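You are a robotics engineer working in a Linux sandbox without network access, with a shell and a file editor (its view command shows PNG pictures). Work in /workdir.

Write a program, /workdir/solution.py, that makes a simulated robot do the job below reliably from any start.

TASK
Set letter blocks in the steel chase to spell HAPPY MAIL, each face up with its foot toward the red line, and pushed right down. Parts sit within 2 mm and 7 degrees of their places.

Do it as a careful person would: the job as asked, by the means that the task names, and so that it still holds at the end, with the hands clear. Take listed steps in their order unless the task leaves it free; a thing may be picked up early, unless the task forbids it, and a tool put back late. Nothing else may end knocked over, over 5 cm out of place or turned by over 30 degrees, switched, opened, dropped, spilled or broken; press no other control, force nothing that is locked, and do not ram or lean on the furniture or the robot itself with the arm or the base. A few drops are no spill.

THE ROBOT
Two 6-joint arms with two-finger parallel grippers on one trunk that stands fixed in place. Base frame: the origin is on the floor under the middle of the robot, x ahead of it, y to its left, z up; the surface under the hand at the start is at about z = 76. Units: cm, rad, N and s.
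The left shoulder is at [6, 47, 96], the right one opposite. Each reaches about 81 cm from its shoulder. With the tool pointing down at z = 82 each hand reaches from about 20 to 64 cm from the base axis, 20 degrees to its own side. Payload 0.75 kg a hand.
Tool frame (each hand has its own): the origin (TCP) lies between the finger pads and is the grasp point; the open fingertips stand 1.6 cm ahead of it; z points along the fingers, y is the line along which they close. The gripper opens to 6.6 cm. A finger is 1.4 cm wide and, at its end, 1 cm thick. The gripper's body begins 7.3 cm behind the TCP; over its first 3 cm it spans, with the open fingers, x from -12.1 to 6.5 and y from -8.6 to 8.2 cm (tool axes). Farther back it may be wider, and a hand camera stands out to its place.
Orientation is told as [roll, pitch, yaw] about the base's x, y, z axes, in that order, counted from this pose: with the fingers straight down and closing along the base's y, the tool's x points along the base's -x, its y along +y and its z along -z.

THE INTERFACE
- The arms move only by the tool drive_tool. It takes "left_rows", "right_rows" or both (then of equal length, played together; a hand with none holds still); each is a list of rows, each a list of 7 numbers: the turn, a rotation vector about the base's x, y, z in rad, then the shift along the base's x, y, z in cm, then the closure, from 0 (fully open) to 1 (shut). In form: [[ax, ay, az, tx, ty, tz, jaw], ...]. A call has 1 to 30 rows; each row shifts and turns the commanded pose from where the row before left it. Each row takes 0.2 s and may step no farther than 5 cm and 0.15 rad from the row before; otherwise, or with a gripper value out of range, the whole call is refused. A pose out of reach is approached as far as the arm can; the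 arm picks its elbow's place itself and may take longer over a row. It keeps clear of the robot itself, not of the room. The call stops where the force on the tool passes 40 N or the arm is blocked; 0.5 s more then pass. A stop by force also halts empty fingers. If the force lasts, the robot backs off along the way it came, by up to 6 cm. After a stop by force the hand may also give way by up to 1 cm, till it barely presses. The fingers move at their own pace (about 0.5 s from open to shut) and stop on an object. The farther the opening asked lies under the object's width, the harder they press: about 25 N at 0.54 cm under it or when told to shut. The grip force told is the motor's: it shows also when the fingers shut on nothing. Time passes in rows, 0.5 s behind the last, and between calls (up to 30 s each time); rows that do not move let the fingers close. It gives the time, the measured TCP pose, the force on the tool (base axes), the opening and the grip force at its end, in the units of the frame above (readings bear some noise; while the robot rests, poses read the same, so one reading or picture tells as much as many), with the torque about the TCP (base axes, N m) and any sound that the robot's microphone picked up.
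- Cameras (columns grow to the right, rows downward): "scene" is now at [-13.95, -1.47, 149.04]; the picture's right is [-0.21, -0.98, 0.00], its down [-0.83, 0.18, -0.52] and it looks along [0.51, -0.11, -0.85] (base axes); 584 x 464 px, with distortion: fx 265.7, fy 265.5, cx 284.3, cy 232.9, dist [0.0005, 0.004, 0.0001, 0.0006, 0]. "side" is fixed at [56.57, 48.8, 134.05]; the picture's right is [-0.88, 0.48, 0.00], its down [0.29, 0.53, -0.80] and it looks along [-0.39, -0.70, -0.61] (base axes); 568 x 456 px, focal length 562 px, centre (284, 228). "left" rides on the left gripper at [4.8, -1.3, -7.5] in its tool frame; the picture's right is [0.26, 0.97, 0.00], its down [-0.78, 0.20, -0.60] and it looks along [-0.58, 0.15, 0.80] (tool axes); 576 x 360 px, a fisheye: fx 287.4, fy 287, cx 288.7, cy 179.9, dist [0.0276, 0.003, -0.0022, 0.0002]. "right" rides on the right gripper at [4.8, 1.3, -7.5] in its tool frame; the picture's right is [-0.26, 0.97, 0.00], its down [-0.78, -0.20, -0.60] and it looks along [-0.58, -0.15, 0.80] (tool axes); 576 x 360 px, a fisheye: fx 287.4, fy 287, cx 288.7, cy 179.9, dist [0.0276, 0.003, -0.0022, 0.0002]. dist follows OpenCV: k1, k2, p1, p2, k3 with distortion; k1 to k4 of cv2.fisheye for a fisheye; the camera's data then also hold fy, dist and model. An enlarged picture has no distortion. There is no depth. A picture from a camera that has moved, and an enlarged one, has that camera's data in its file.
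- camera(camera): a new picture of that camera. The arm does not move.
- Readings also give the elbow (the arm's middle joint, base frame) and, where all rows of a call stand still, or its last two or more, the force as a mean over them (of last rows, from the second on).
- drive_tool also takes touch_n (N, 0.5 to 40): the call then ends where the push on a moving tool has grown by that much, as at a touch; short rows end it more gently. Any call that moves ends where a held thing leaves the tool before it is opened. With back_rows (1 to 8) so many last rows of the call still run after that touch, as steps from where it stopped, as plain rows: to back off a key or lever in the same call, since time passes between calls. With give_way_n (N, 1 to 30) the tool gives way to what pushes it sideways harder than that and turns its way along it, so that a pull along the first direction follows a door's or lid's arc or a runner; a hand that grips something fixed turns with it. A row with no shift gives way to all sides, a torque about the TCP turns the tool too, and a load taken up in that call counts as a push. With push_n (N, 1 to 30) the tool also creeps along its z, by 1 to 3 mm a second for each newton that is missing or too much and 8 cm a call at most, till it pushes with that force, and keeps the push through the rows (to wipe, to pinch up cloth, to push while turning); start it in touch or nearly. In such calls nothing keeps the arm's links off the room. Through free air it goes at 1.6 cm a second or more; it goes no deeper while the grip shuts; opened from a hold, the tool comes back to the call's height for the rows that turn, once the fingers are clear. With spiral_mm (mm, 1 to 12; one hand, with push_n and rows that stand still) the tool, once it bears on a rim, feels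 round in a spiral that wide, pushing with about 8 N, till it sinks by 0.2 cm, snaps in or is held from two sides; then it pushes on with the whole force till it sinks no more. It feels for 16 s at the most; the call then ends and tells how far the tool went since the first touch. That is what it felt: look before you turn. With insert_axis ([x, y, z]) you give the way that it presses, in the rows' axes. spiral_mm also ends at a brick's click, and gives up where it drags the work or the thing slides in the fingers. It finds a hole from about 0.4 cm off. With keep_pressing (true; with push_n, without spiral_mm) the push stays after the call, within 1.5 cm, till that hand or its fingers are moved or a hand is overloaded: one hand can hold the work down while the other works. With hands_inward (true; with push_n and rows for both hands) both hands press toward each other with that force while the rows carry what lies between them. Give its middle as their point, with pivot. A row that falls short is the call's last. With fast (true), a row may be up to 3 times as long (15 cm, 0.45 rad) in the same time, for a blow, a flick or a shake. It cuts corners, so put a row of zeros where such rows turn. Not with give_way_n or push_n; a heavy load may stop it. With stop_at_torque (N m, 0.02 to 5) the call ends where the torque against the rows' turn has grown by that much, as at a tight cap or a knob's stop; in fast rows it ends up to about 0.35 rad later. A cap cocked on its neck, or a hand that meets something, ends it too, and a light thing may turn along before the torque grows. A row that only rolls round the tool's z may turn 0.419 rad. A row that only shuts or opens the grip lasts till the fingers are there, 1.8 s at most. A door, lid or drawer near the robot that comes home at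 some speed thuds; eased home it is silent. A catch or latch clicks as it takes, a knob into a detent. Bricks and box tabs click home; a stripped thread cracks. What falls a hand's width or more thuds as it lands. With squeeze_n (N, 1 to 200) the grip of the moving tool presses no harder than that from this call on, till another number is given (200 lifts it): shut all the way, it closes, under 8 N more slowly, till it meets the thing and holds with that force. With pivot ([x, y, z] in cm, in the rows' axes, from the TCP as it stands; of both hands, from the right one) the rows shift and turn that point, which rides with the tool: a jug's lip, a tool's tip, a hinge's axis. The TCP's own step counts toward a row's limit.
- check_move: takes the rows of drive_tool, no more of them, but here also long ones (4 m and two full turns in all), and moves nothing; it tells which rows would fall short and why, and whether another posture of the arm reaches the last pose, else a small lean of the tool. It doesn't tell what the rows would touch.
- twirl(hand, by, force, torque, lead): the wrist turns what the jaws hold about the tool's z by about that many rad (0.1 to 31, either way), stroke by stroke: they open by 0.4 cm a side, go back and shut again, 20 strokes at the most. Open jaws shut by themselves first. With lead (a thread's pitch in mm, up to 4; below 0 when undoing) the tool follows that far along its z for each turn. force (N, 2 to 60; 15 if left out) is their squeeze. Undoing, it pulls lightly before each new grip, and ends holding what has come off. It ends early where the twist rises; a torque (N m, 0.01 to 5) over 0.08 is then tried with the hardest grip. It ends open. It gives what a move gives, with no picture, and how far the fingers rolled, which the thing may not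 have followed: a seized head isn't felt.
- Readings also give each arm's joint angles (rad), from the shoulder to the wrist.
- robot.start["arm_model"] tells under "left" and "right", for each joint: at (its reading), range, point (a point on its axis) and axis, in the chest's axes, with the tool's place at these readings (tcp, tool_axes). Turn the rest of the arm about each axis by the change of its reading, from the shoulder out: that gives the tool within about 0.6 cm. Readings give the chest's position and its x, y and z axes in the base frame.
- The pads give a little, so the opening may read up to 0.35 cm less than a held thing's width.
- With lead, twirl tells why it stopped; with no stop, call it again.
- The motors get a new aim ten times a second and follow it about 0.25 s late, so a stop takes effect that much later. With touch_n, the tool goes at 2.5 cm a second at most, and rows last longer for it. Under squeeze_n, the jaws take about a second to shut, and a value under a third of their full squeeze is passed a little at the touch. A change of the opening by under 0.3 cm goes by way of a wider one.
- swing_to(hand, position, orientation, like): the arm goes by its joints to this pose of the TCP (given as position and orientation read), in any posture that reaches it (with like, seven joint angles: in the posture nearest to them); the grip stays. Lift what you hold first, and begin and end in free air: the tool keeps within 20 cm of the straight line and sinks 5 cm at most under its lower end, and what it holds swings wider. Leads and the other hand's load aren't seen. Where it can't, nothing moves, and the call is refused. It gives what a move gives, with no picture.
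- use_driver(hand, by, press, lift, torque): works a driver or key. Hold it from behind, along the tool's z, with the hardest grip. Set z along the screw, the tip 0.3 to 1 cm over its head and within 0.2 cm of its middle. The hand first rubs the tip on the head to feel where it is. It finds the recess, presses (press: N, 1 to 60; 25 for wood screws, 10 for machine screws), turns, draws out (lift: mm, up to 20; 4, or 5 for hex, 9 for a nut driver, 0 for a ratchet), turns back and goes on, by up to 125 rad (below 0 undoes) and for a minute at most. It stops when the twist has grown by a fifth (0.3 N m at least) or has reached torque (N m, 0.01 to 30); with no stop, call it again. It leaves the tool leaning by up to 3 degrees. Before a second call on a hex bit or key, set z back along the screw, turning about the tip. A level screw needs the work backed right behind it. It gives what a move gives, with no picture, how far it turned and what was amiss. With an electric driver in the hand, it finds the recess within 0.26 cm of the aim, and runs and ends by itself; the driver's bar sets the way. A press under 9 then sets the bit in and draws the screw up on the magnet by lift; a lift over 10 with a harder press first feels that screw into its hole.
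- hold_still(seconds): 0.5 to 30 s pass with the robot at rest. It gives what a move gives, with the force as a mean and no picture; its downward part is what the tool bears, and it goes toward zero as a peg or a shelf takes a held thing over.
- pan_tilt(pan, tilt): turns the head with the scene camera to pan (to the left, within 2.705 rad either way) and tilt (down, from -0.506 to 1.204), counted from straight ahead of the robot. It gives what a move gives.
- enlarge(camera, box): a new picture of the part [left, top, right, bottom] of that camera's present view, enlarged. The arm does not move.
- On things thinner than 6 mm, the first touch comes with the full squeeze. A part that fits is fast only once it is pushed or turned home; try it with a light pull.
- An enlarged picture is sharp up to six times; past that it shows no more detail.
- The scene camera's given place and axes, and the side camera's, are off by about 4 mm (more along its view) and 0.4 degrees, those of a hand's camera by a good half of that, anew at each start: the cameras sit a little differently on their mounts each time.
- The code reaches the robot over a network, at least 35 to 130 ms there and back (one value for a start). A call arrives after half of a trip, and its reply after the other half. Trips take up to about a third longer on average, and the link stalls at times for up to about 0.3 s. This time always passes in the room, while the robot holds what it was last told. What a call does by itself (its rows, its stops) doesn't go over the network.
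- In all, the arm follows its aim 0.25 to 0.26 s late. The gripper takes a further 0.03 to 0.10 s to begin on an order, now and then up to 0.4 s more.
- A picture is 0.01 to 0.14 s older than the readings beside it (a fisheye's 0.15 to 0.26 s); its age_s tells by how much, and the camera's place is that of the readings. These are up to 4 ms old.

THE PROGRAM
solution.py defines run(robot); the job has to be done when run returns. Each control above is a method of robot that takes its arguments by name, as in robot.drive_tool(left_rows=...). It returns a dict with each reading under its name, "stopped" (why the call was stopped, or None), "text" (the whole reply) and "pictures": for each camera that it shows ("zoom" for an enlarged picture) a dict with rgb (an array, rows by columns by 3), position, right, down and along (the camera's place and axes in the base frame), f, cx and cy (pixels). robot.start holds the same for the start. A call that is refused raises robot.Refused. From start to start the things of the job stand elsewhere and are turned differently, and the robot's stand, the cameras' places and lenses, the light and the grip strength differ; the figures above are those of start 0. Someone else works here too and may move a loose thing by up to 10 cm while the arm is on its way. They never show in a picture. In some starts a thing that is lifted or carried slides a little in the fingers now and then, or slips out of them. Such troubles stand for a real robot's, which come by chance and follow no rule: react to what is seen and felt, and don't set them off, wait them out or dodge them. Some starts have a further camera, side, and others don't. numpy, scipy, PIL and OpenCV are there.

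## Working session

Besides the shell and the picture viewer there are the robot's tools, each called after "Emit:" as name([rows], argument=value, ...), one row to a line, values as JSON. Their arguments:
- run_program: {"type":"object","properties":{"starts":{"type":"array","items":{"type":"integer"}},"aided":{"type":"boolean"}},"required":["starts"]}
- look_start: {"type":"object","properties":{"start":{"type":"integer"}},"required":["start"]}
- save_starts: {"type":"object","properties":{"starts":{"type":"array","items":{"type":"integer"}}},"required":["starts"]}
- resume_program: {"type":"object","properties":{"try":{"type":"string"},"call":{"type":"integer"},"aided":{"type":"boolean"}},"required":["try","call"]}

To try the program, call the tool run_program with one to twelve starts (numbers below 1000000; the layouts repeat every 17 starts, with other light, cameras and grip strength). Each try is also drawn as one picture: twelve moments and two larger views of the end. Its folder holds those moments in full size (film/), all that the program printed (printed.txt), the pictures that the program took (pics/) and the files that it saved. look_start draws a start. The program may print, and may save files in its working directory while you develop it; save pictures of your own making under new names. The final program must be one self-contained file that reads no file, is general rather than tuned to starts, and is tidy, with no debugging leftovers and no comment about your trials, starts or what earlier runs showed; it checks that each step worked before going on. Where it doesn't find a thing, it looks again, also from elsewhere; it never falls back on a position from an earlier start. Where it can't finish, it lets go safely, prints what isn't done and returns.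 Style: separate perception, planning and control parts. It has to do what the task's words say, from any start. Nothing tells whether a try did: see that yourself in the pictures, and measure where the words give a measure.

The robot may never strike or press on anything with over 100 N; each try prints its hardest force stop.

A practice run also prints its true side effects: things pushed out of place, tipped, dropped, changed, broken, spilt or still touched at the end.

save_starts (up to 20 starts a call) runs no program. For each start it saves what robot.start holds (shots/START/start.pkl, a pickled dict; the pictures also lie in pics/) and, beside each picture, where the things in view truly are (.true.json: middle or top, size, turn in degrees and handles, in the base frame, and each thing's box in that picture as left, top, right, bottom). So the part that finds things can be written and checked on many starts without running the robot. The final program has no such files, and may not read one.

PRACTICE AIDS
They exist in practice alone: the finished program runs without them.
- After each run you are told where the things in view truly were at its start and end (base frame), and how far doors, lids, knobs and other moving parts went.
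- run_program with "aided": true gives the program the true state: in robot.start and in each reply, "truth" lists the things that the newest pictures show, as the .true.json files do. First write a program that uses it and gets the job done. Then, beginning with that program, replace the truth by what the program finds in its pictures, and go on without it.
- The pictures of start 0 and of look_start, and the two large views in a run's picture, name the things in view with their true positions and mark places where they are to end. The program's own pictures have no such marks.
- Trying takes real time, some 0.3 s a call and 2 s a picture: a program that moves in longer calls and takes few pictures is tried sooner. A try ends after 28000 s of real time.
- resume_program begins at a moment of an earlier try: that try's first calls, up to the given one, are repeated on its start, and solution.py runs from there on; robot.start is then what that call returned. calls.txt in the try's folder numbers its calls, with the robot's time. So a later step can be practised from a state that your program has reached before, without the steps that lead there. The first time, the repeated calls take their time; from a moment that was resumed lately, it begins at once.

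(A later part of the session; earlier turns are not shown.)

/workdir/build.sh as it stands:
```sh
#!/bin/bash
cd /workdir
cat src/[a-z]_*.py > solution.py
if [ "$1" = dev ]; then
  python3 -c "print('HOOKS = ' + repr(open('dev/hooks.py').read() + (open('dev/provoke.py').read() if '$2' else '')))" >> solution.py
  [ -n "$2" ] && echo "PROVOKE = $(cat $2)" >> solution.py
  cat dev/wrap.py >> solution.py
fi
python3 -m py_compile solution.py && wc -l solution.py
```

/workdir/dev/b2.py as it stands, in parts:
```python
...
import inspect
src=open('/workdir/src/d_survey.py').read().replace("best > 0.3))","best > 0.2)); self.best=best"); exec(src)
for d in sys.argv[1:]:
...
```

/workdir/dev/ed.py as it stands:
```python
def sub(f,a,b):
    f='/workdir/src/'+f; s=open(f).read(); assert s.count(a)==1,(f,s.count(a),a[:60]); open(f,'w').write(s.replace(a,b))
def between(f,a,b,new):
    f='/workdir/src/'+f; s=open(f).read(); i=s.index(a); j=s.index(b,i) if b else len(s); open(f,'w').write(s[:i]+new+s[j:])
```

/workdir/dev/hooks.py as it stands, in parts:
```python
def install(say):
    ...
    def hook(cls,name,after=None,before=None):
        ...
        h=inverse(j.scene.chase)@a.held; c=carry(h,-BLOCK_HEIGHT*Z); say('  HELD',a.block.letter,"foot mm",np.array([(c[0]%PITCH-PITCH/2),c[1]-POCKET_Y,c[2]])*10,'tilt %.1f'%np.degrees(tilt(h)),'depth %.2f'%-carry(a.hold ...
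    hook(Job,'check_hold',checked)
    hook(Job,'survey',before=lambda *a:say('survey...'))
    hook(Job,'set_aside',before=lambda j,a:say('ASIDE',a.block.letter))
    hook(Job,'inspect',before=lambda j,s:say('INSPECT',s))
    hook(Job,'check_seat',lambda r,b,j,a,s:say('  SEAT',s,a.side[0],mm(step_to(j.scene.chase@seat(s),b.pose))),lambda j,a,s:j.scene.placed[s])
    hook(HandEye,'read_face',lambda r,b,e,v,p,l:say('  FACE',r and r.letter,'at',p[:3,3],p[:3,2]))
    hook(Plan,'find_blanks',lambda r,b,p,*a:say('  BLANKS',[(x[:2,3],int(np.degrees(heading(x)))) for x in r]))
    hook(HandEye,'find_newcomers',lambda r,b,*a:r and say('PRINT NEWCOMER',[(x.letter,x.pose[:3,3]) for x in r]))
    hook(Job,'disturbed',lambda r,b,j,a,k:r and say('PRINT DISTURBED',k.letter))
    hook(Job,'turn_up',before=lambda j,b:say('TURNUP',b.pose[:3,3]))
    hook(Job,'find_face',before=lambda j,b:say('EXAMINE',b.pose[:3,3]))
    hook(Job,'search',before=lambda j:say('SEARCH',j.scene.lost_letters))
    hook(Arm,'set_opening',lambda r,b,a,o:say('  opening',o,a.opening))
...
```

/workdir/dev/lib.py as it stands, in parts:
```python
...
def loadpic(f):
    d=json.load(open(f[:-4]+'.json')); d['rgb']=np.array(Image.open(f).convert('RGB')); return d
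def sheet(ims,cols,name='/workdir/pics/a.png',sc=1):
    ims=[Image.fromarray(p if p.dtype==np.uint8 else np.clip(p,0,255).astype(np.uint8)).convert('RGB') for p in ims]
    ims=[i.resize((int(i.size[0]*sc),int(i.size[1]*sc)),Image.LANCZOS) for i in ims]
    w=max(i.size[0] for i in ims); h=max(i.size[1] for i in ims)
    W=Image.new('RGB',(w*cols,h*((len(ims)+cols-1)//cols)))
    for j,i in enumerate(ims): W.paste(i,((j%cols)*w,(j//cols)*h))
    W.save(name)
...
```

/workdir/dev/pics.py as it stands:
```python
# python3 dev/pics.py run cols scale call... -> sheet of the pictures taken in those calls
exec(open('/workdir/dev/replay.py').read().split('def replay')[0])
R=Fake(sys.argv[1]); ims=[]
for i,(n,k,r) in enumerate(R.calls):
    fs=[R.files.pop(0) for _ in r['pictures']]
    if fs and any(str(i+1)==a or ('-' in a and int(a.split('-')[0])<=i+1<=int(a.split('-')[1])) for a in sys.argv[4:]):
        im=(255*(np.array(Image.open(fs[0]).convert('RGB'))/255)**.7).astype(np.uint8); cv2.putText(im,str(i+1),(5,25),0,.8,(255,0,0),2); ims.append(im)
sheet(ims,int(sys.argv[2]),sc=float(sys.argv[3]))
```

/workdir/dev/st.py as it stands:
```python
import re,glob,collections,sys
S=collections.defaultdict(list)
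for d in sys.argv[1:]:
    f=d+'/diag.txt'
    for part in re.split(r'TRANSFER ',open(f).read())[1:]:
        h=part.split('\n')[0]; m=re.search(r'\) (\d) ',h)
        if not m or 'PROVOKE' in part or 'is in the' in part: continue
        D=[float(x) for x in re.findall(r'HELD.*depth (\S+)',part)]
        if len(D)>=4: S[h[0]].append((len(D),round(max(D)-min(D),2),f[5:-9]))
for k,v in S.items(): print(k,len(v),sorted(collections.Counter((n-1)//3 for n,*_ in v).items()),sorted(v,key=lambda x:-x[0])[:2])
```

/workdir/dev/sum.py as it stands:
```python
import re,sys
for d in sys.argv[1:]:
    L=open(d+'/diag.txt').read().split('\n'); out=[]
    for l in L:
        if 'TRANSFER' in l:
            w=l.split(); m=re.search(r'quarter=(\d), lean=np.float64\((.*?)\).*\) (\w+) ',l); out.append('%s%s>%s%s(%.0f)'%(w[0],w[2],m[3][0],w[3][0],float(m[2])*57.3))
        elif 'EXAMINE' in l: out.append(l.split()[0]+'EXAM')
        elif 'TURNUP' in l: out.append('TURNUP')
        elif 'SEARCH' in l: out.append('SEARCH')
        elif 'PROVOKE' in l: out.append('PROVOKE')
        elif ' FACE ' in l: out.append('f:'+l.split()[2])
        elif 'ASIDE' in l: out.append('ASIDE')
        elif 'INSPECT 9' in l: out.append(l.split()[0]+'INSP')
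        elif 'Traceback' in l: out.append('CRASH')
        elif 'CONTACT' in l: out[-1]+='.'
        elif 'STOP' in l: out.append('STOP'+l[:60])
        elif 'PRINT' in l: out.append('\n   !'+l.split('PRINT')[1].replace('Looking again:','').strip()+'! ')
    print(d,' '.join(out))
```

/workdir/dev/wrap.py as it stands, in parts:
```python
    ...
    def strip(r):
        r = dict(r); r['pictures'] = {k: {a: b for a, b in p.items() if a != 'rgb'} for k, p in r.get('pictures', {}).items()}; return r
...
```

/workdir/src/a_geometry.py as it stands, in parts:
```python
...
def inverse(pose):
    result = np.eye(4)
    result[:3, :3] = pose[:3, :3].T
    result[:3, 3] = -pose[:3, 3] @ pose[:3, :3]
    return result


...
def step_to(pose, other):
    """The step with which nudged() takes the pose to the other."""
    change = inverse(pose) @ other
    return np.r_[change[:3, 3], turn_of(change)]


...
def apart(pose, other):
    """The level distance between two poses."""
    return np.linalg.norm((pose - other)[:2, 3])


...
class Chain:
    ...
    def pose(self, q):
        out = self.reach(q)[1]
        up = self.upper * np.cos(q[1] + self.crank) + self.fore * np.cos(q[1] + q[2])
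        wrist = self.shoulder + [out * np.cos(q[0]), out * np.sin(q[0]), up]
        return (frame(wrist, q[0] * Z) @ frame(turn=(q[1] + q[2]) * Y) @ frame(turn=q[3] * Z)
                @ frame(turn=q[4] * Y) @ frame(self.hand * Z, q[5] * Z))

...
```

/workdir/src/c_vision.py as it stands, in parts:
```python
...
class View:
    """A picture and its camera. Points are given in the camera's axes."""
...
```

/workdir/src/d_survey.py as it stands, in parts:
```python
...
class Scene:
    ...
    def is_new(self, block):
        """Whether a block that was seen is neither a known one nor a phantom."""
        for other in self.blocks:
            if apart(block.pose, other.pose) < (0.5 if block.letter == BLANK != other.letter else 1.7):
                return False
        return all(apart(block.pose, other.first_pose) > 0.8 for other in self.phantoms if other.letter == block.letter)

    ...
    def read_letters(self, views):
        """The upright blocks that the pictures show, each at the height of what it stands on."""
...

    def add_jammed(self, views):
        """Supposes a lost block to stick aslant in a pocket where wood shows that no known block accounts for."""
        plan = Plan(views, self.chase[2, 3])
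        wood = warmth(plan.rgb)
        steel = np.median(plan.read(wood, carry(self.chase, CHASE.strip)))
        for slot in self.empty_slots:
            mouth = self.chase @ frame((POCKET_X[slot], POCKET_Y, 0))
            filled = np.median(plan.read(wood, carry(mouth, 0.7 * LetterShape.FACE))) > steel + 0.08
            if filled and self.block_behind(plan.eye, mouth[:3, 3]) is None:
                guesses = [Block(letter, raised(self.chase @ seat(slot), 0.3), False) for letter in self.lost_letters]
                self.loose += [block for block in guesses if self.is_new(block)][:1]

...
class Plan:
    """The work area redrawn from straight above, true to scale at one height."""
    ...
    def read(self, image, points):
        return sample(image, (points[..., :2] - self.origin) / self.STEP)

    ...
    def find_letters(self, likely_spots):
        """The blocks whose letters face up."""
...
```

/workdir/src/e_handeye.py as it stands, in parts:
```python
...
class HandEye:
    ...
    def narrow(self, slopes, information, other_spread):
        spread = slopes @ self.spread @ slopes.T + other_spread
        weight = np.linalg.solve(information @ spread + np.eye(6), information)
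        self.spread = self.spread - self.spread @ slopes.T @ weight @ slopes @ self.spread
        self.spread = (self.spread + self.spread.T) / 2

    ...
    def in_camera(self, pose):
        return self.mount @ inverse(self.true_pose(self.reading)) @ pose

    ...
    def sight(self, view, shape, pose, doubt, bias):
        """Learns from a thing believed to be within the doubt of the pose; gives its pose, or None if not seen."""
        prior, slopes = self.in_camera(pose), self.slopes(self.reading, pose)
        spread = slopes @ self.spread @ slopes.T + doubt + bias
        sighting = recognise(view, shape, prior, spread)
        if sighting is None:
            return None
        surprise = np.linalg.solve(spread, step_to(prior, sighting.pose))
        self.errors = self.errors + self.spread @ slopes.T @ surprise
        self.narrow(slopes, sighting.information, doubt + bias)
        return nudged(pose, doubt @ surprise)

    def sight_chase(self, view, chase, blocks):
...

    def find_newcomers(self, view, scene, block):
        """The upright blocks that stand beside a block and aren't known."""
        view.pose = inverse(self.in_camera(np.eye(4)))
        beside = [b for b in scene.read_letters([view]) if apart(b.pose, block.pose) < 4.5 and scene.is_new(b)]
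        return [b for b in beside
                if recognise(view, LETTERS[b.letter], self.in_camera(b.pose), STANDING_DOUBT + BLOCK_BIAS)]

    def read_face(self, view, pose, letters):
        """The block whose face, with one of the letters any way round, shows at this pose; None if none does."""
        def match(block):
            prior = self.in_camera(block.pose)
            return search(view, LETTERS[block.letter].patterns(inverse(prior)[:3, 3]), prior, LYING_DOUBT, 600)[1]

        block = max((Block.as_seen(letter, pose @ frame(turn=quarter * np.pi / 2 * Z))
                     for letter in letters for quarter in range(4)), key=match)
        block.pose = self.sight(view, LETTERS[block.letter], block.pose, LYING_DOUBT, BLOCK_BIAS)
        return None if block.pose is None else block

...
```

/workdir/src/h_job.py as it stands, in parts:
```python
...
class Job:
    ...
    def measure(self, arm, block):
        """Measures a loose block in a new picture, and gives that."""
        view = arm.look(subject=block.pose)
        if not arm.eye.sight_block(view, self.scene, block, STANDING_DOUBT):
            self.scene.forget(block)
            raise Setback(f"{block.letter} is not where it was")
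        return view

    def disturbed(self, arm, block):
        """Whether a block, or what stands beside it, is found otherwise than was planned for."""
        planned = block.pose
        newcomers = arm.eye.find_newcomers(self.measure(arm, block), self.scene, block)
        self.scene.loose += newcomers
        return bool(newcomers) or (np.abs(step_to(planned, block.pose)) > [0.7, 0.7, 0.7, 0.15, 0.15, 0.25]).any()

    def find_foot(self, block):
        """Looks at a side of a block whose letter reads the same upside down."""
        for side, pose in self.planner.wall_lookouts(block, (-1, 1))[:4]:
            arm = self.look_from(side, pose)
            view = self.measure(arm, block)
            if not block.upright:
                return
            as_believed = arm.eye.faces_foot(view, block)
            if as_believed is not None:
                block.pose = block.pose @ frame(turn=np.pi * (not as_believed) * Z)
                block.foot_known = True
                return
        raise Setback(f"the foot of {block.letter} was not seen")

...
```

```bash
cd /workdir; python3 dev/sum.py runs/024_start*; python3 dev/st.py runs/024_start* | cut -c1-200; for n in 202 214; do grep -B9 -A3 "not where it was" runs/024_start$n/diag.txt | cut -c1-170; echo; done
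```

```text
runs/024_start202 [17]H>0r(0) 
   !H is not where it was!  [35]H>0r(0).... [71]A>1l(7)..... [103]P>2r(0).... [130]P>3r(0).... [159]Y>4r(0)..... [191]M>6r(0).... [220]A>7r(0).... [253]I>8r(14).... [286]L>Nl(0)... [309]L>9r(0)..... [345]INSP 
   !HAPPY MAIL is set.! 
runs/024_start210 [17]H>0r(7).... [56]A>1l(-7).... [81]P>2r(0).... [110]P>3r(7).... [137]Y>4r(0).... [164]M>6r(0).... [193]A>7r(0)..... [236]I>Nl(14).... [260]I>8r(0)..... [296]L>Nl(0)... [321]L>9r(0).... [356]INSP 
   !HAPPY MAIL is set.! 
runs/024_start213 [17]H>0r(14).... [57]A>1l(0).... [85]P>2l(7).... [123]P>3r(0).... [152]Y>4r(-7).... [178]M>6r(0)..... [216]A>7r(0).... [252]I>Nl(7).... [273]I>8r(0).... [305]L>Nl(0).... [334]L>9r(0).... [361]INSP 
   !HAPPY MAIL is set.! 
runs/024_start214 [17]H>0r(14).... [64]A>1l(0).... [95]P>2l(14).... [134]P>3r(0).... [166]Y>4r(7) 
   !NEWCOMER [('I', array([41.6 , -4.  , 78.73]))]!  
   !DISTURBED Y!  [175]Y>4r(7)...... [223]M>6r(0)...... [271]A>7r(0).... 
   !I is not where it was!  [315]I>Nl(14).... [344]I>8r(0).... [374]L>Nl(0).... [403]L>9r(0).... [439]INSP 
   !HAPPY MAIL is set.! 
H 4 [(1, 4)] [(4, 0.02, '024_start202'), (4, 0.02, '024_start210')]
A 8 [(1, 6), (2, 2)] [(7, 0.03, '024_start202'), (7, 0.02, '024_start210')]
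P 8 [(1, 8)] [(4, 0.02, '024_start202'), (4, 0.02, '024_start202')]
Y 4 [(1, 2), (2, 1), (3, 1)] [(10, 0.01, '024_start214'), (7, 0.02, '024_start202')]
M 4 [(1, 2), (2, 1), (3, 1)] [(10, 0.01, '024_start214'), (7, 0.03, '024_start213')]
I 4 [(1, 3), (2, 1)] [(7, 0.02, '024_start210'), (4, 0.07, '024_start202')]
L 4 [(1, 3), (2, 1)] [(7, 0.02, '024_start202'), (4, 0.01, '024_start210')]
[24]    fit H match 0.55 sup 0.16 d [-2.    1.28 -0.64  9.47 -4.44 -3.93] sd [ 5.79  5.79  5.   14.32 14.32 14.32]
[24]    fit H match 0.94 sup 0.01 d [-4.16 -6.19  2.29  1.65 -3.92  2.6 ] sd [ 5.79  5.79  5.   14.32 14.32 14.32]
[24]    fit H match 0.96 sup 0.00 d [ -0.68  -1.49   1.78   2.45 -10.59  -6.89] sd [ 5.79  5.79  5.   14.32 14.32 14.32]
[24]    fit H match 0.40 sup 0.00 d [ 5.27  0.37  0.51  6.32  1.12 -1.83] sd [ 5.79  5.79  5.   14.32 14.32 14.32]
[24]    fit H match 0.51 sup 0.08 d [  7.24  -0.74   6.72 -10.99  -3.51  10.67] sd [ 5.79  5.79  5.   14.32 14.32 14.32]
[24]    fit H match 0.55 sup 0.00 d [ -4.39  18.64   7.76 -15.89  -5.27  -3.13] sd [ 5.79  5.79  5.   14.32 14.32 14.32]
[24]    fit H match 0.72 sup 0.00 d [-1.98  3.63  2.48  5.25  5.25 -9.29] sd [ 5.79  5.79  5.   14.32 14.32 14.32]
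[24]    fit H match 0.57 sup 0.00 d [ 2.9   0.61 -0.41 -0.67  3.65  0.71] sd [ 5.79  5.79  5.   14.32 14.32 14.32]
[24]    fit H match 0.96 sup 0.00 d [ 0.72 -1.81  3.73  1.7   2.52 -3.75] sd [ 5.79  5.79  5.   14.32 14.32 14.32]
[24] PRINT Looking again: H is not where it was
[27] survey...
[32] SURVEY chase [29.8  -9.62 77.43] placed {} loose ATOLYEPHMAPSRI
[33]     go r [41.68 -6.46 83.32] off mm [ 0.66 -0.11 -0.12] deg [-0.07  0.1  -0.  ] 

[305]    fit I match 0.86 sup 0.00 d [ 1.99  0.36  1.97 -0.71  1.46 -1.48] sd [ 5.79  5.79  5.   14.32 14.32 14.32]
[305]    fit I match 0.55 sup 0.00 d [ 5.39  6.15  0.64  2.56  0.63 -0.57] sd [ 5.79  5.79  5.   14.32 14.32 14.32]
[305]    fit I match 0.72 sup 0.00 d [ 1.11  0.22  0.74 -0.11 -0.31  3.01] sd [ 5.79  5.79  5.   14.32 14.32 14.32]
[305]    fit I match 0.62 sup 0.50 d [ 10.38   8.74  -6.97 -62.86   9.74  -1.55] sd [ 5.79  5.79  5.   14.32 14.32 14.32]
[305]    fit I match 0.78 sup 0.42 d [-1.95  0.55 -0.07 -1.58  2.21  4.31] sd [ 5.79  5.79  5.   14.32 14.32 14.32]
[305]    fit I match 0.57 sup 0.00 d [ 0.48 -0.62 -0.73  0.36 -2.92 -1.4 ] sd [ 5.79  5.79  5.   14.32 14.32 14.32]
[305]    fit I match 0.71 sup 0.00 d [ 0.29 -0.87  0.96  0.46  1.14  4.51] sd [ 5.79  5.79  5.   14.32 14.32 14.32]
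[305]    fit I match 0.39 sup 0.06 d [-13.09 -10.41   7.19  45.29 -27.54 -37.41] sd [ 5.79  5.79  5.   14.32 14.32 14.32]
[305]    fit I match 0.67 sup 0.42 d [  0.32  -0.95 -13.18   9.67  20.17   5.27] sd [ 5.79  5.79  5.   14.32 14.32 14.32]
[305] PRINT Looking again: I is not where it was
[307] survey...
[312] SURVEY chase [34.38 -3.34 77.43] placed {0: 'H', 1: 'A', 2: 'P', 3: 'P', 4: 'Y', 6: 'M', 7: 'A'} loose LOTESRI
[313]     go l [47.98  7.6  83.4 ] off mm [-0.78 -0.63  0.09] deg [ 0.09  0.04 -0.06] 
```

```bash
cd /workdir && grep -B7 -A2 "NEWCOMER" runs/024_start214/diag.txt | cut -c1-190; grep -n "TRANSFER I\|^\[30[0-4]\]" runs/024_start214/diag.txt | cut -c1-190 | head; python3 dev/pics.py runs/024_start214 2 .8 167-175
```

```text
[172]    fit I match 0.37 sup 0.00 d [-4.22 -1.45 -0.6  -0.21 -0.24 -0.03] sd [1.5  1.5  0.63 1.15 1.15 2.3 ]
[173]   opening 3.0 2.99
[174]     go r [44.32 -2.05 80.91] off mm [ 0.23  1.15 -1.  ] deg [-0.    0.16  0.01] 
[175]    fit Y match 0.98 sup 0.97 d [-0.09 -0.28 -0.43 -0.28  0.16 -0.01] sd [1.79 1.77 0.97 1.22 1.21 2.33]
[175]   block moved [-0.05 -0.2  -0.02  0.    0.   -0.01]
[175]    fit I match 0.48 sup 0.00 d [-3.79 -2.56 -0.43 -0.06  0.23  0.26] sd [1.5  1.5  0.63 1.15 1.15 2.3 ]
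[175]    fit I match 0.72 sup 0.82 d [ 0.4  -0.58  0.25 -0.15  0.64 -0.04] sd [1.5  1.5  0.63 1.15 1.15 2.3 ]
[175] PRINT NEWCOMER [('I', array([41.6 , -4.  , 78.73]))]
[175] PRINT DISTURBED Y
[175] TRANSFER Y right Grip(quarter=2, lean=np.float64(0.12217304763960307), depth=1.05, opening=3.0) 4 0.4 [44.47 -1.58 78.73]
474:[300]     go r [35.03 -9.01 81.8 ] off mm [0.21 0.54 1.41] deg [ 0.1  -0.14  0.01] 
475:[301]    fit A match 0.97 sup 0.90 d [-0.85  0.06 -0.38  0.66 -0.23 -0.25] sd [1.16 1.16 3.12 3.11 3.1  2.88]
476:[301]   block moved [-0.63  0.04 -0.36  0.56 -0.21 -0.25]
477:[301]   SEAT 7 r [-0.63  0.04 -0.36  0.56 -0.21 -0.25]
478:[303]     go r [41.6  -6.04 83.32] off mm [ 0.7  -0.08 -1.1 ] deg [ 0.02 -0.06  0.1 ] 
479:[304]   opening 6.6 6.57
529:[315] TRANSFER I left Grip(quarter=3, lean=np.float64(0.24434609527920614), depth=1.05, opening=3.0) None 4.2 [49.5   7.62 78.73]
567:[344] TRANSFER I right Grip(quarter=2, lean=np.float64(0.0), depth=1.05, opening=3.0) 8 0.0 [32.54 -4.57 79.76]
```

View /workdir/pics/a.png

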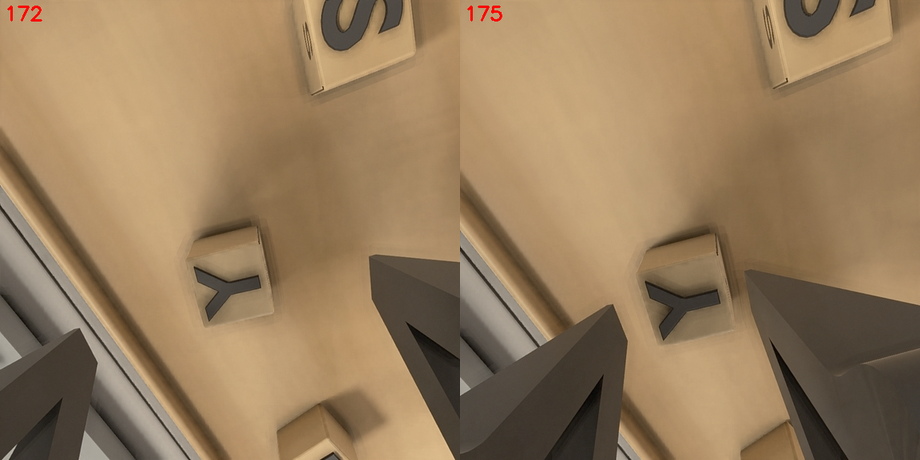

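```bash
cd /workdir && python3 - <<'E'
exec(open('dev/ed.py').read())
between('e_handeye.py','    def find_newcomers(','    def read_face(','')
sub('e_handeye.py','''        self.narrow(slopes, sighting.information, doubt + bias)
''','''        self.narrow(slopes, sighting.information, doubt + bias)
        view.pose = inverse(self.in_camera(np.eye(4)))
''')
sub('d_survey.py','''    def add_jammed(self, views):''','''    def add_neighbours(self, view, block):
        """Takes in and gives the unknown blocks beside a block; no I, as from near by a shadow looks like one."""
        found = [other for other in self.read_letters([view])
                 if other.letter != "I" and apart(other.pose, block.pose) < 4.5 and self.is_new(other)]
        self.loose += found
        return found

    def add_jammed(self, views):''')
between('h_job.py','''        newcomers = arm.eye.find_newcomers''','''    def find_foot(''','''        crowded = bool(self.scene.add_neighbours(self.measure(arm, block), block))
        return crowded or (np.abs(step_to(planned, block.pose)) > [0.7, 0.7, 0.7, 0.15, 0.15, 0.25]).any()

''')
s=open('dev/hooks.py').read().replace("hook(HandEye,'find_newcomers'","hook(Scene,'add_neighbours'"); open('dev/hooks.py','w').write(s)
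E
awk 'length>120' src/*; python3 - <<'E'
# would the Y of run 023/213 have been noticed? (its fingers were narrow there, hiding most of the Y) -> test with the second picture
exec(open('/workdir/dev/lib.py').read())
for f in ('101','118'):
    d=loadpic(f'/workdir/runs/023_start213/pics/{f}_zoom.png'); v=View(d)
    print(f,[(b.letter,b.pose[:2,3].round(1)) for b in Plan([v],78.73).find_letters(np.empty((0,2)))])
E
./build.sh dev dev/pv2.txt
```

```text
101 [('P', array([43.2,  2. ])), ('I', array([40.6,  1.8]))]
118 [('O', array([43.4,  7. ])), ('Y', array([42.4, -1. ])), ('I', array([46.9,  7.4])), ('P', array([43.6,  1.8])), ('I', array([40.7, -0.4]))]
1867 solution.py
```

Emit:
run_program(starts=[39,23,25], aided=true)

```text
start 39: the program ran to its end; ended at 7669 s after 2591 calls; force stops 0; side effects: none; picture: runs/025_start39/film.png
truly, at the start (base frame, cm): letter h block middle [48.1, 3.6, 77.6], turned -10.0 degrees; letter a block middle [43.7, -6.9, 77.6], turned 175.0 degrees; letter p block middle [43.4, 9.6, 77.6], turned -2.0 degrees; letter p block middle [49.1, -6.8, 77.6], turned 100.0 degrees; letter y block middle [43.5, 4.0, 77.6], turned -100.0 degrees; letter m block middle [42.4, -13.6, 77.6], turned 54.0 degrees; letter a block middle [47.5, 22.5, 77.6], turned -117.0 degrees; letter i block middle [48.6, 14.9, 77.6], turned -89.0 degrees; letter l block middle [43.1, 20.1, 77.6], turned -81.0 degrees; steel chase middle [34.2, 1.0, 76.7], turned -90.0 degrees; letter e block middle [43.6, -1.2, 77.6], turned -77.0 degrees; letter r block middle [49.0, -1.4, 77.6], turned -99.0 degrees; type tray middle [46.2, 4.0, 76.5], turned -89.0 degrees; letter t block middle [49.2, -12.0, 77.6], turned -79.0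 degrees; letter s block middle [48.8, 9.4, 77.6], turned -99.0 degrees; letter o block middle [43.2, 14.8, 77.6], turned -94.0 degrees
truly, at the end (base frame, cm): letter h block middle [34.8, 12.0, 77.7], turned -90.0 degrees; letter a block middle [34.8, 9.6, 77.7], turned -90.0 degrees; letter p block middle [34.8, 7.1, 77.7], turned -90.0 degrees; letter p block middle [34.8, 4.6, 77.7], turned -90.0 degrees; letter y block middle [34.8, 2.2, 77.7], turned -90.0 degrees; letter m block middle [34.8, -2.6, 77.7], turned -90.0 degrees; letter a block middle [58.6, 17.2, 77.2], turned -159.0 degrees; letter i block middle [34.8, -7.5, 77.7], turned -90.0 degrees; letter l block middle [34.8, -10.0, 77.7], turned -90.0 degrees; letter o block middle [43.4, 15.4, 77.6], turned -82.0 degrees; patterned paper strip middle [64.9, -35.2, 76.1]; black card strip middle [62.3, -27.5, 76.0]
Looking again: H is not where it was
Looking again: provoked
Looking again: provoked
Looking again: provoked
Looking again: provoked
Looking again: not found: A
Looking again: not found: A
Looking again: not found: A
Looking again: a toppled block is not where it was
Looking again: not found: A
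Looking again: not found: A
Looking again: not found: A
Looking again: not found: A
Looking again: not found: A
Looking again: not found: A
Looking again: not found: A
Not set: A in place 8
Not checked: H in place 1, A in place 2, P in place 3, P in place 4, Y in place 5, M in place 7, I in place 9, L in place 10

start 23: the program ran to its end; ended at 1324 s after 740 calls; force stops 0; side effects: none; picture: runs/025_start23/film.png
truly, at the start (base frame, cm): letter h block middle [43.5, -10.7, 77.6], turned 31.0 degrees; letter a block middle [39.1, -19.8, 77.6], turned 174.0 degrees; letter p block middle [39.0, -1.9, 77.6], turned -3.0 degrees; letter p block middle [44.5, -19.8, 77.6], turned 99.0 degrees; letter y block middle [39.1, -8.9, 77.6], turned -101.0 degrees; letter m block middle [33.7, -31.8, 77.2], turned 98.0 degrees; letter a block middle [46.8, 5.2, 77.6], turned 170.0 degrees; letter i block middle [47.1, 1.5, 77.6], turned -180.0 degrees; letter l block middle [39.1, 9.6, 77.6], turned -131.0 degrees; letter e block middle [39.1, -14.1, 77.6], turned -78.0 degrees; letter r block middle [44.5, -14.5, 77.6], turned -100.0 degrees; letter o block middle [39.1, 1.9, 77.6], turned -95.0 degrees; letter t block middle [44.5, -25.0, 77.6], turned -80.0 degrees; type tray middle [41.8, -8.9, 76.5], turned -90.0 degrees; steel chase middle [29.2, -9.0, 76.7], turned -90.0 degrees; letter s block middle [44.5, -3.6, 77.6], turned -100.0 degrees
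truly, at the end (base frame, cm): letter h block middle [29.8, 2.0, 77.7], turned -90.0 degrees; letter a block middle [29.8, -15.2, 77.7], turned -90.0 degrees; letter p block middle [29.8, -2.8, 77.7], turned -90.0 degrees; letter p block middle [29.8, -5.3, 77.7], turned -90.0 degrees; letter y block middle [29.8, -7.8, 77.7], turned -90.0 degrees; letter m block middle [29.8, -12.6, 77.7], turned -90.0 degrees; letter a block middle [29.8, -0.5, 77.7], turned -90.0 degrees; letter i block middle [29.8, -17.5, 77.7], turned -90.0 degrees; letter l block middle [29.8, -20.0, 77.7], turned -90.0 degrees; letter t block middle [44.6, -25.0, 77.6], turned -80.0 degrees; black card strip middle [57.3, -37.5, 76.0]; patterned paper strip middle [59.8, -45.2, 76.1]; letter e block middle [39.1, -14.1, 77.6], turned -78.0 degrees; card scrap middle [54.5, -23.5, 76.0], turned -76.0 degrees; letter r block middle [44.5, -14.4, 77.6], turned -100.0 degrees; steel chase middle [29.2, -9.0, 76.7], turned -90.0 degrees
truly, parts that move: letter scale tare button slides from 0 (shut) to 2 (open) mm: -0 at the start, -0 to -0 on the way, -0 at the end
Looking again: provoked
Looking again: provoked
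Looking again: provoked
Looking again: provoked
Looking again: A is not where it was
Looking again: something is in the right hand's way
Looking again: something is in the right hand's way
HAPPY MAIL is set.

start 25: the program ran to its end; ended at 1170 s after 656 calls; force stops 0; side effects: none; picture: runs/025_start25/film.png
truly, at the start (base frame, cm): letter h block middle [44.3, 1.0, 77.6], turned -95.0 degrees; letter a block middle [38.9, -9.9, 77.6], turned 174.0 degrees; letter p block middle [37.0, 6.6, 77.6], turned 82.0 degrees; letter p block middle [44.3, -9.9, 77.6], turned 99.0 degrees; letter y block middle [37.9, 2.0, 77.6], turned 78.0 degrees; letter m block middle [29.5, -27.8, 77.2], turned 106.0 degrees; letter a block middle [45.5, 15.0, 77.6], turned -106.0 degrees; letter i block middle [44.4, 10.2, 77.6], turned -27.0 degrees; letter l block middle [37.6, 18.5, 77.6], turned -126.0 degrees; steel chase middle [29.2, 1.0, 76.7], turned -90.0 degrees; letter e block middle [38.9, -4.2, 77.6], turned -78.0 degrees; letter r block middle [44.3, -4.6, 77.6], turned -100.0 degrees; type tray middle [41.6, 1.0, 76.5], turned -90.0 degrees; letter o block middle [38.9, 11.8, 77.6], turned -95.0 degrees; letter s block middle [44.3, 6.3, 77.6], turned -101.0 degrees; letter t block middle [44.3, -15.1, 77.6], turned -81.0 degrees
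truly, at the end (base frame, cm): letter h block middle [29.8, 12.0, 77.7], turned -90.0 degrees; letter a block middle [29.8, -5.1, 77.7], turned -90.0 degrees; letter p block middle [29.8, 7.2, 77.7], turned -90.0 degrees; letter p block middle [29.8, 4.7, 77.7], turned -90.0 degrees; letter y block middle [29.8, 2.3, 77.7], turned -90.0 degrees; letter m block middle [29.8, -2.6, 77.7], turned -90.0 degrees; letter a block middle [29.8, 9.6, 77.7], turned -89.0 degrees; letter i block middle [29.8, -7.6, 77.7], turned -90.0 degrees; letter l block middle [29.8, -10.1, 77.7], turned -90.0 degrees; patterned paper strip middle [59.9, -35.2, 76.1]; black card strip middle [57.3, -27.5, 76.0]; letter t block middle [44.3, -15.1, 77.6], turned -81.0 degrees; letter o block middle [38.9, 11.8, 77.6], turned -95.0 degrees; gift tag middle [55.0, 18.0, 76.0], turned 12.0 degrees
Looking again: provoked
Looking again: provoked
Looking again: a pose is out of the left hand's reach
Looking again: Y is not where it was
Looking again: provoked
Looking again: A is not where it was
HAPPY MAIL is set.
```

```bash
cd /workdir; python3 dev/sum.py runs/025_start39 runs/025_start23 runs/025_start25 | cut -c1-260 | head -50; python3 - <<'E'
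exec(open('/workdir/dev/lib.py').read())
fs=sorted(glob.glob('/workdir/runs/025_start39/pics/*_scene.png'),key=lambda f:int(os.path.basename(f).split('_')[0]))
print(len(fs)); ims=[]
for f in (fs[6],fs[-1]):
    n=int(os.path.basename(f).split('_')[0]); ims+=[loadpic(f'/workdir/runs/025_start39/pics/{n+i:03d}_zoom.png')['rgb'] for i in (1,2)]
sheet(ims,2)
E
```

```text
runs/025_start39 [17]H>0l(14) 
   !H is not where it was!  [36]H>Nl(7).... [62]H>0l(0).... [93]A>1l(0). PROVOKE 
   !provoked!  [121]EXAM f:None f:None f:None f:None [142]EXAM f:None f:None [160]EXAM f:None f:None f:None f:None [174]EXAM f:None f:None f:None f:None [189]EXAM f:None f:None f:None f:None [204]EXAM f:None f:None f:None f:None [225]A>1r(-22).... [267]P>2l(0)
   !provoked!  [296]EXAM f:None f:None f:None f:None [314]?>Nl(0). ASIDE... [335]EXAM f:None f:P TURNUP f:P. ASIDE... [366]P>Nr(7).... [397]P>2r(-14).... [432]P>3l(0).... [464]Y>4l(7). PROVOKE 
   !provoked!  [489]EXAM f:Y [492]?>Nl(0). ASIDE... [512]EXAM f:Y TURNUP f:Y. ASIDE... [539]Y>4l(0).... [568]M>6r(0)........ [644]I>8l(14). PROVOKE 
   !provoked!  [665]I>Nr(0). ASIDE... [688]I>8r(0).... [714]L>Nl(0).... [737]L>9r(0)..... SEARCH [786]EXAM f:None f:None f:None f:None SEARCH SEARCH [811]EXAM f:None f:None f:None f:None SEARCH SEARCH [848]EXAM f:None f:None f:None f:None [861]EXAM f:None f:No
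   !not found: A!  [887]EXAM f:None f:None [896]EXAM f:None f:None f:None f:None [916]EXAM f:None f:None f:None f:None SEARCH [946]EXAM f:None f:None f:None f:None [963]EXAM f:None f:None f:None f:None SEARCH SEARCH [991]EXAM f:None f:None f:None f:None SEARCH
   !not found: A!  [1080]EXAM f:None f:None [1090]EXAM f:None f:None f:None f:None [1110]EXAM f:None f:None f:None f:None SEARCH [1140]EXAM f:None f:None f:None f:None SEARCH SEARCH [1169]EXAM f:None f:None f:None f:None [1187]EXAM f:None f:None f:None f:None 
   !not found: A!  [1304]EXAM f:None f:None [1314]EXAM f:None f:None f:None f:None [1334]EXAM f:None f:None f:None f:None SEARCH [1362]EXAM f:None f:None f:A [1374]?>Nr(7) 
   !a toppled block is not where it was!  SEARCH SEARCH SEARCH [1403]EXAM f:None f:None f:None f:None [1423]EXAM f:None f:None f:None f:None SEARCH SEARCH [1458]EXAM f:None f:None f:None f:None [1471]EXAM f:None f:None f:None f:None SEARCH 
   !not found: A!  [1497]EXAM f:None f:None f:None f:None [1517]EXAM f:None f:None [1527]EXAM f:None f:None f:None f:None SEARCH [1555]EXAM f:None f:None f:None f:None [1575]EXAM f:None f:None f:None f:None SEARCH SEARCH [1600]EXAM f:None f:None f:None f:None 
   !not found: A!  [1691]EXAM f:None f:None f:None f:None [1710]EXAM f:None f:None [1719]EXAM f:None f:None f:None f:None SEARCH [1748]EXAM f:None f:None f:None f:None SEARCH SEARCH [1773]EXAM f:None f:None f:None f:None [1794]EXAM f:None f:None f:None f:None 
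   !not found: A!  [1885]EXAM f:None f:None [1894]EXAM f:None f:None f:None f:None [1915]EXAM f:None f:None f:None f:None SEARCH [1943]EXAM f:None f:None f:None f:None SEARCH SEARCH [1968]EXAM f:None f:None f:None f:None SEARCH SEARCH [1998]EXAM f:None f:None 
   !not found: A!  [2060]EXAM f:None f:None f:None f:None [2080]EXAM f:None f:None [2088]EXAM f:None f:None f:None f:None SEARCH [2117]EXAM f:None f:None f:None f:None [2134]EXAM f:None f:None f:None f:None SEARCH SEARCH [2162]EXAM f:None f:None f:None f:None 
   !not found: A!  [2223]EXAM f:None f:None f:None f:None [2243]EXAM f:None f:None [2253]EXAM f:None f:None f:None f:None SEARCH [2279]EXAM f:None f:None f:None f:None [2297]EXAM f:None f:None f:None f:None SEARCH SEARCH [2325]EXAM f:None f:None f:None f:None 
   !not found: A!  [2401]EXAM f:None f:None f:None f:None [2420]EXAM f:None f:None [2429]EXAM f:None f:None f:None f:None SEARCH [2459]EXAM f:None f:None f:None f:None SEARCH SEARCH [2488]EXAM f:None f:None f:None f:None SEARCH SEARCH [2518]EXAM f:None f:None 
   !not found: A!  
   !Not set: A in place 8!  
   !Not checked: H in place 1, A in place 2, P in place 3, P in place 4, Y in place 5, M in place 7, I in place 9, L in place 10! 
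runs/025_start23 [17]H>0r(7).... [57]A>1l(-14). PROVOKE 
   !provoked!  [86]A>1l(-7).... [111]P>2r(7). PROVOKE 
   !provoked!  [136]P>2r(0).... [163]P>3r(0)..... [200]Y>4r(0). PROVOKE 
   !provoked!  [224]Y>Nr(7).... [246]Y>4r(0).... [272]M>6r(0)...... [322]A>7r(0). PROVOKE 
   !provoked!  [345]A>Nr(0) 
   !A is not where it was!  [356]EXAM f:None f:None f:None f:None [369]EXAM f:None f:None f:None f:None [389]I>Nl(14).... [412]I>8r(0). 
   !something is in the right hand's way!  ASIDE.. [455]I>8r(0). 
   !something is in the right hand's way!  ASIDE.. [493]EXAM f:A [496]?>Nr(0). ASIDE.. [511]EXAM f:A TURNUP f:A. ASIDE... [547]A>7r(-0).... [575]I>8r(0)..... [614]L>Nl(0)... [640]L>9r(0)..... [677]INSP 
   !HAPPY MAIL is set.! 
runs/025_start25 [17]H>0l(14).... [49]A>1l(0). PROVOKE 
   !provoked!  [76]A>1l(0)..... [116]P>2l(0). PROVOKE 
   !provoked!  [142]EXAM f:P [147]?>Nl(0). ASIDE.. [166]EXAM f:P TURNUP f:P. ASIDE... [193]P>2l(0).... [228]P>3r(-7).... [262]Y>4l(0). PROVOKE 
   !a pose is out of the left hand's reach!  ASIDE... [296]Y>4l(0) 
   !Y is not where it was!  [308]Y>4r(-22)..... [352]M>6r(0).... [382]A>7r(0). PROVOKE 
   !provoked!  [404]A>Nr(0) 
   !A is not where it was!  [416]EXAM f:None f:None f:None f:A [429]?>Nr(0). ASIDE... [445]EXAM f:A TURNUP f:A. ASIDE... [476]A>7l(7).... [518]I>8l(7).... [552]L>9l(14).... [593]INSP 
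   !HAPPY MAIL is set.! 
17
```

View /workdir/pics/a.png

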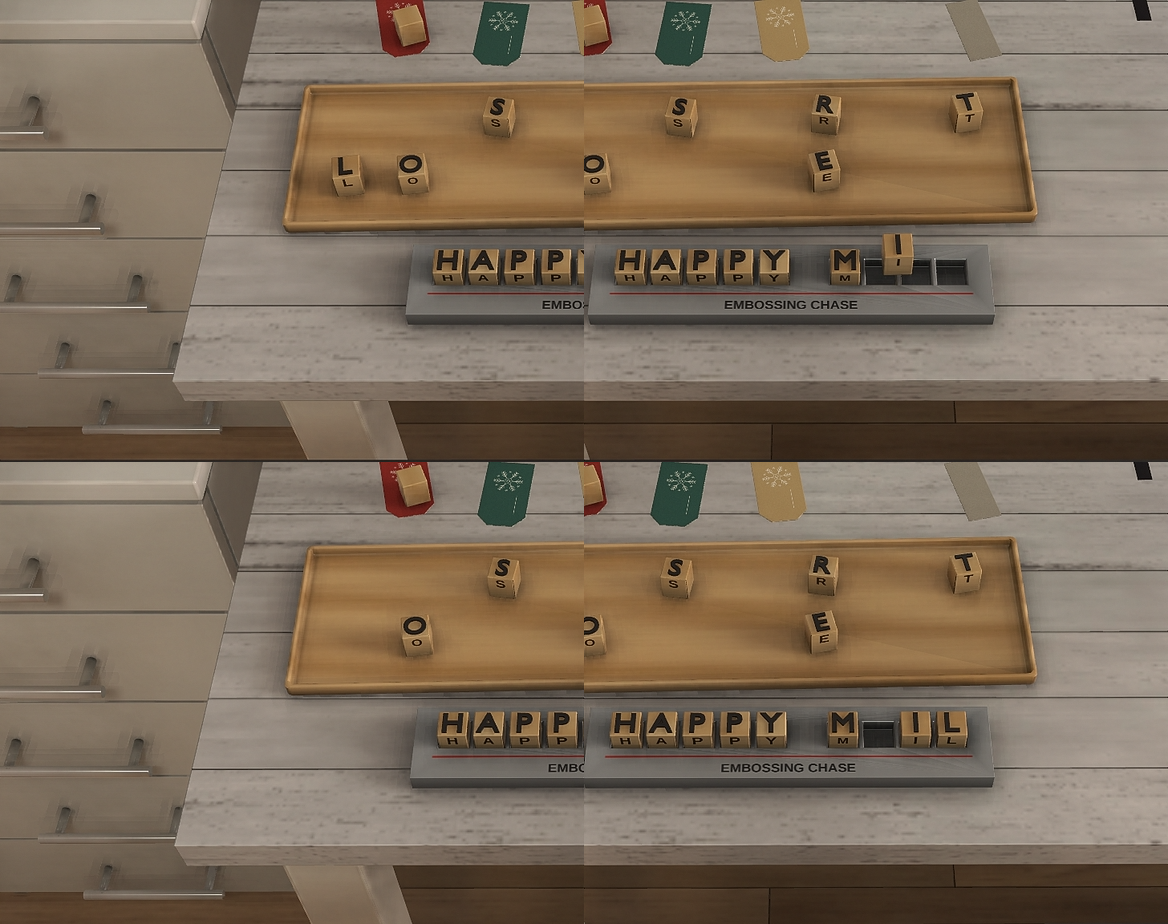

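```bash
cd /workdir && grep -n "EXAMINE" runs/025_start39/diag.txt | sed -n 1,8p | cut -c1-100; awk '/^\[142\] EXAMINE/,/^\[160\] EXAMINE/' runs/025_start39/diag.txt | grep -v "fit \|opening" | cut -c1-200; awk '/^\[887\] EXAMINE/,/^\[896\] EXAMINE/' runs/025_start39/diag.txt | grep -v "fit \|opening" | cut -c1-200; python3 - <<'E'
import re,numpy as np,collections
L=open('/workdir/runs/025_start39/diag.txt').read().split('\n'); res=[];cur=None
for l in L:
    if 'EXAMINE' in l:
        p=np.array(l.split('[')[2].strip(' ]').split(),float); cur=[p,[],False]; res.append(cur); pend=None
    elif cur and 'BLANKS' in l:
        pts=[np.array([float(a),float(b)]) for a,b in re.findall(r'array\(\[\s*(\S+?)\s*,\s*(\S+?)\s*\]\)',l)]; pend=any(np.linalg.norm(q-cur[0][:2])<1.2 for q in pts)
    elif cur and ' FACE ' in l and pend is not None:
        cur[1].append(int(pend)); pend=None; cur[2]|='None' not in l
    elif 'TRANSFER' in l or 'SEARCH' in l or 'SURVEY' in l: cur=None
c=collections.Counter((tuple(np.round(p[:2]/2)*2) if sum(s)>0 else 'other',sum(s),len(s),f) for p,s,f in res)
for k,v in c.most_common(): print([float(x) for x in k[0]] if k[0]!='other' else 'other',k[1:],v)
E
```

```text
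158:[121] EXAMINE [57.12 17.54 78.33]
183:[142] EXAMINE [59.13 18.1  78.33]
205:[160] EXAMINE [42.4  -6.   78.73]
226:[174] EXAMINE [41.76 10.24 78.73]
247:[189] EXAMINE [47.68 -6.24 78.73]
268:[204] EXAMINE [57.6  36.12 78.33]
378:[296] EXAMINE [38.21  6.52 78.33]
427:[335] EXAMINE [43.13 10.97 78.73]
[142] EXAMINE [59.13 18.1  78.33]
[143]     go l [56.36 23.09 83.23] off mm [0.31 0.66 0.21] deg [0.21 0.09 0.24] 
[144]     go l [56.36 23.09 82.91] off mm [-1.22  0.39 -1.27] deg [ 0.07  0.12 -0.13] 
[146]   BLANKS []
[146]   FACE None at [58.65 19.17 77.  ] [-0.41  0.91  0.  ]
[148]     go l [54.01 15.61 83.23] off mm [-0.21  0.27 -1.32] deg [ 0.18  0.19 -0.12] 
[149]     go l [54.01 15.61 83.  ] off mm [-1.11  0.64  0.21] deg [ 0.17  0.07 -0.14] 
[151]   BLANKS []
[151]   FACE None at [58.06 17.63 77.  ] [-0.91 -0.41  0.  ]
[155]     go r [34.3  -2.3  88.43] off mm [ 0.5 -0.8 -0.2] deg [-0.11  0.4  -0.11] 
[157]     go r [34.3  -2.3  85.43] off mm [-0.64 -1.05 -0.68] deg [-0.04  0.06 -0.02] 
[159]     go r [34.3  -2.3  84.43] off mm [-0.71 -0.53 -1.69] deg [-0.45 -0.08  0.1 ] 
[160] CALIB right [-0.25  0.16 -0.42  0.81  1.12  0.69 -0.   -0.03  0.32  0.66  0.1   0.02  0.    0.02  0.    0.03 -0.01]
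[160] EXAMINE [42.4  -6.   78.73]
[887] EXAMINE [59.13 18.02 78.33]
[889]     go l [56.36 23.01 83.23] off mm [ 0.37 -0.39  0.34] deg [0.08 0.1  0.24] 
[890]     go l [56.36 23.01 82.91] off mm [ 0.31 -0.52  1.21] deg [-0.21  0.14 -0.45] 
[892]   BLANKS []
[892]   FACE None at [58.65 19.09 77.  ] [-0.41  0.91  0.  ]
[893]     go l [54.01 15.53 83.23] off mm [ 0.25  0.96 -0.79] deg [ 0.15  0.12 -0.01] 
[894]     go l [54.01 15.53 83.  ] off mm [ 0.54 -0.08  1.52] deg [ 0.04 -0.06 -0.01] 
[896]   BLANKS [(array([58.8, 18. ]), 24)]
[896]   FACE None at [57.74 17.53 77.  ] [-0.91 -0.41  0.  ]
[896] EXAMINE [57.12 17.54 78.33]
other (0, 4, False) 45
[44.0, -2.0] (1, 4, False) 9
[36.0, -0.0] (2, 4, False) 6
other (0, 2, False) 5
[58.0, 36.0] (1, 4, False) 5
other (0, 3, False) 4
[60.0, 18.0] (1, 2, False) 3
[44.0, 0.0] (1, 4, False) 3
[40.0, 34.0] (1, 4, False) 2
[58.0, 18.0] (1, 2, False) 2
[38.0, 6.0] (4, 4, False) 1
[44.0, 10.0] (2, 2, True) 1
other (0, 1, True) 1
[44.0, 8.0] (1, 1, True) 1
[36.0, -0.0] (1, 4, False) 1
[44.0, -2.0] (1, 3, True) 1
[36.0, -4.0] (1, 4, False) 1
[58.0, 18.0] (2, 4, False) 1
```

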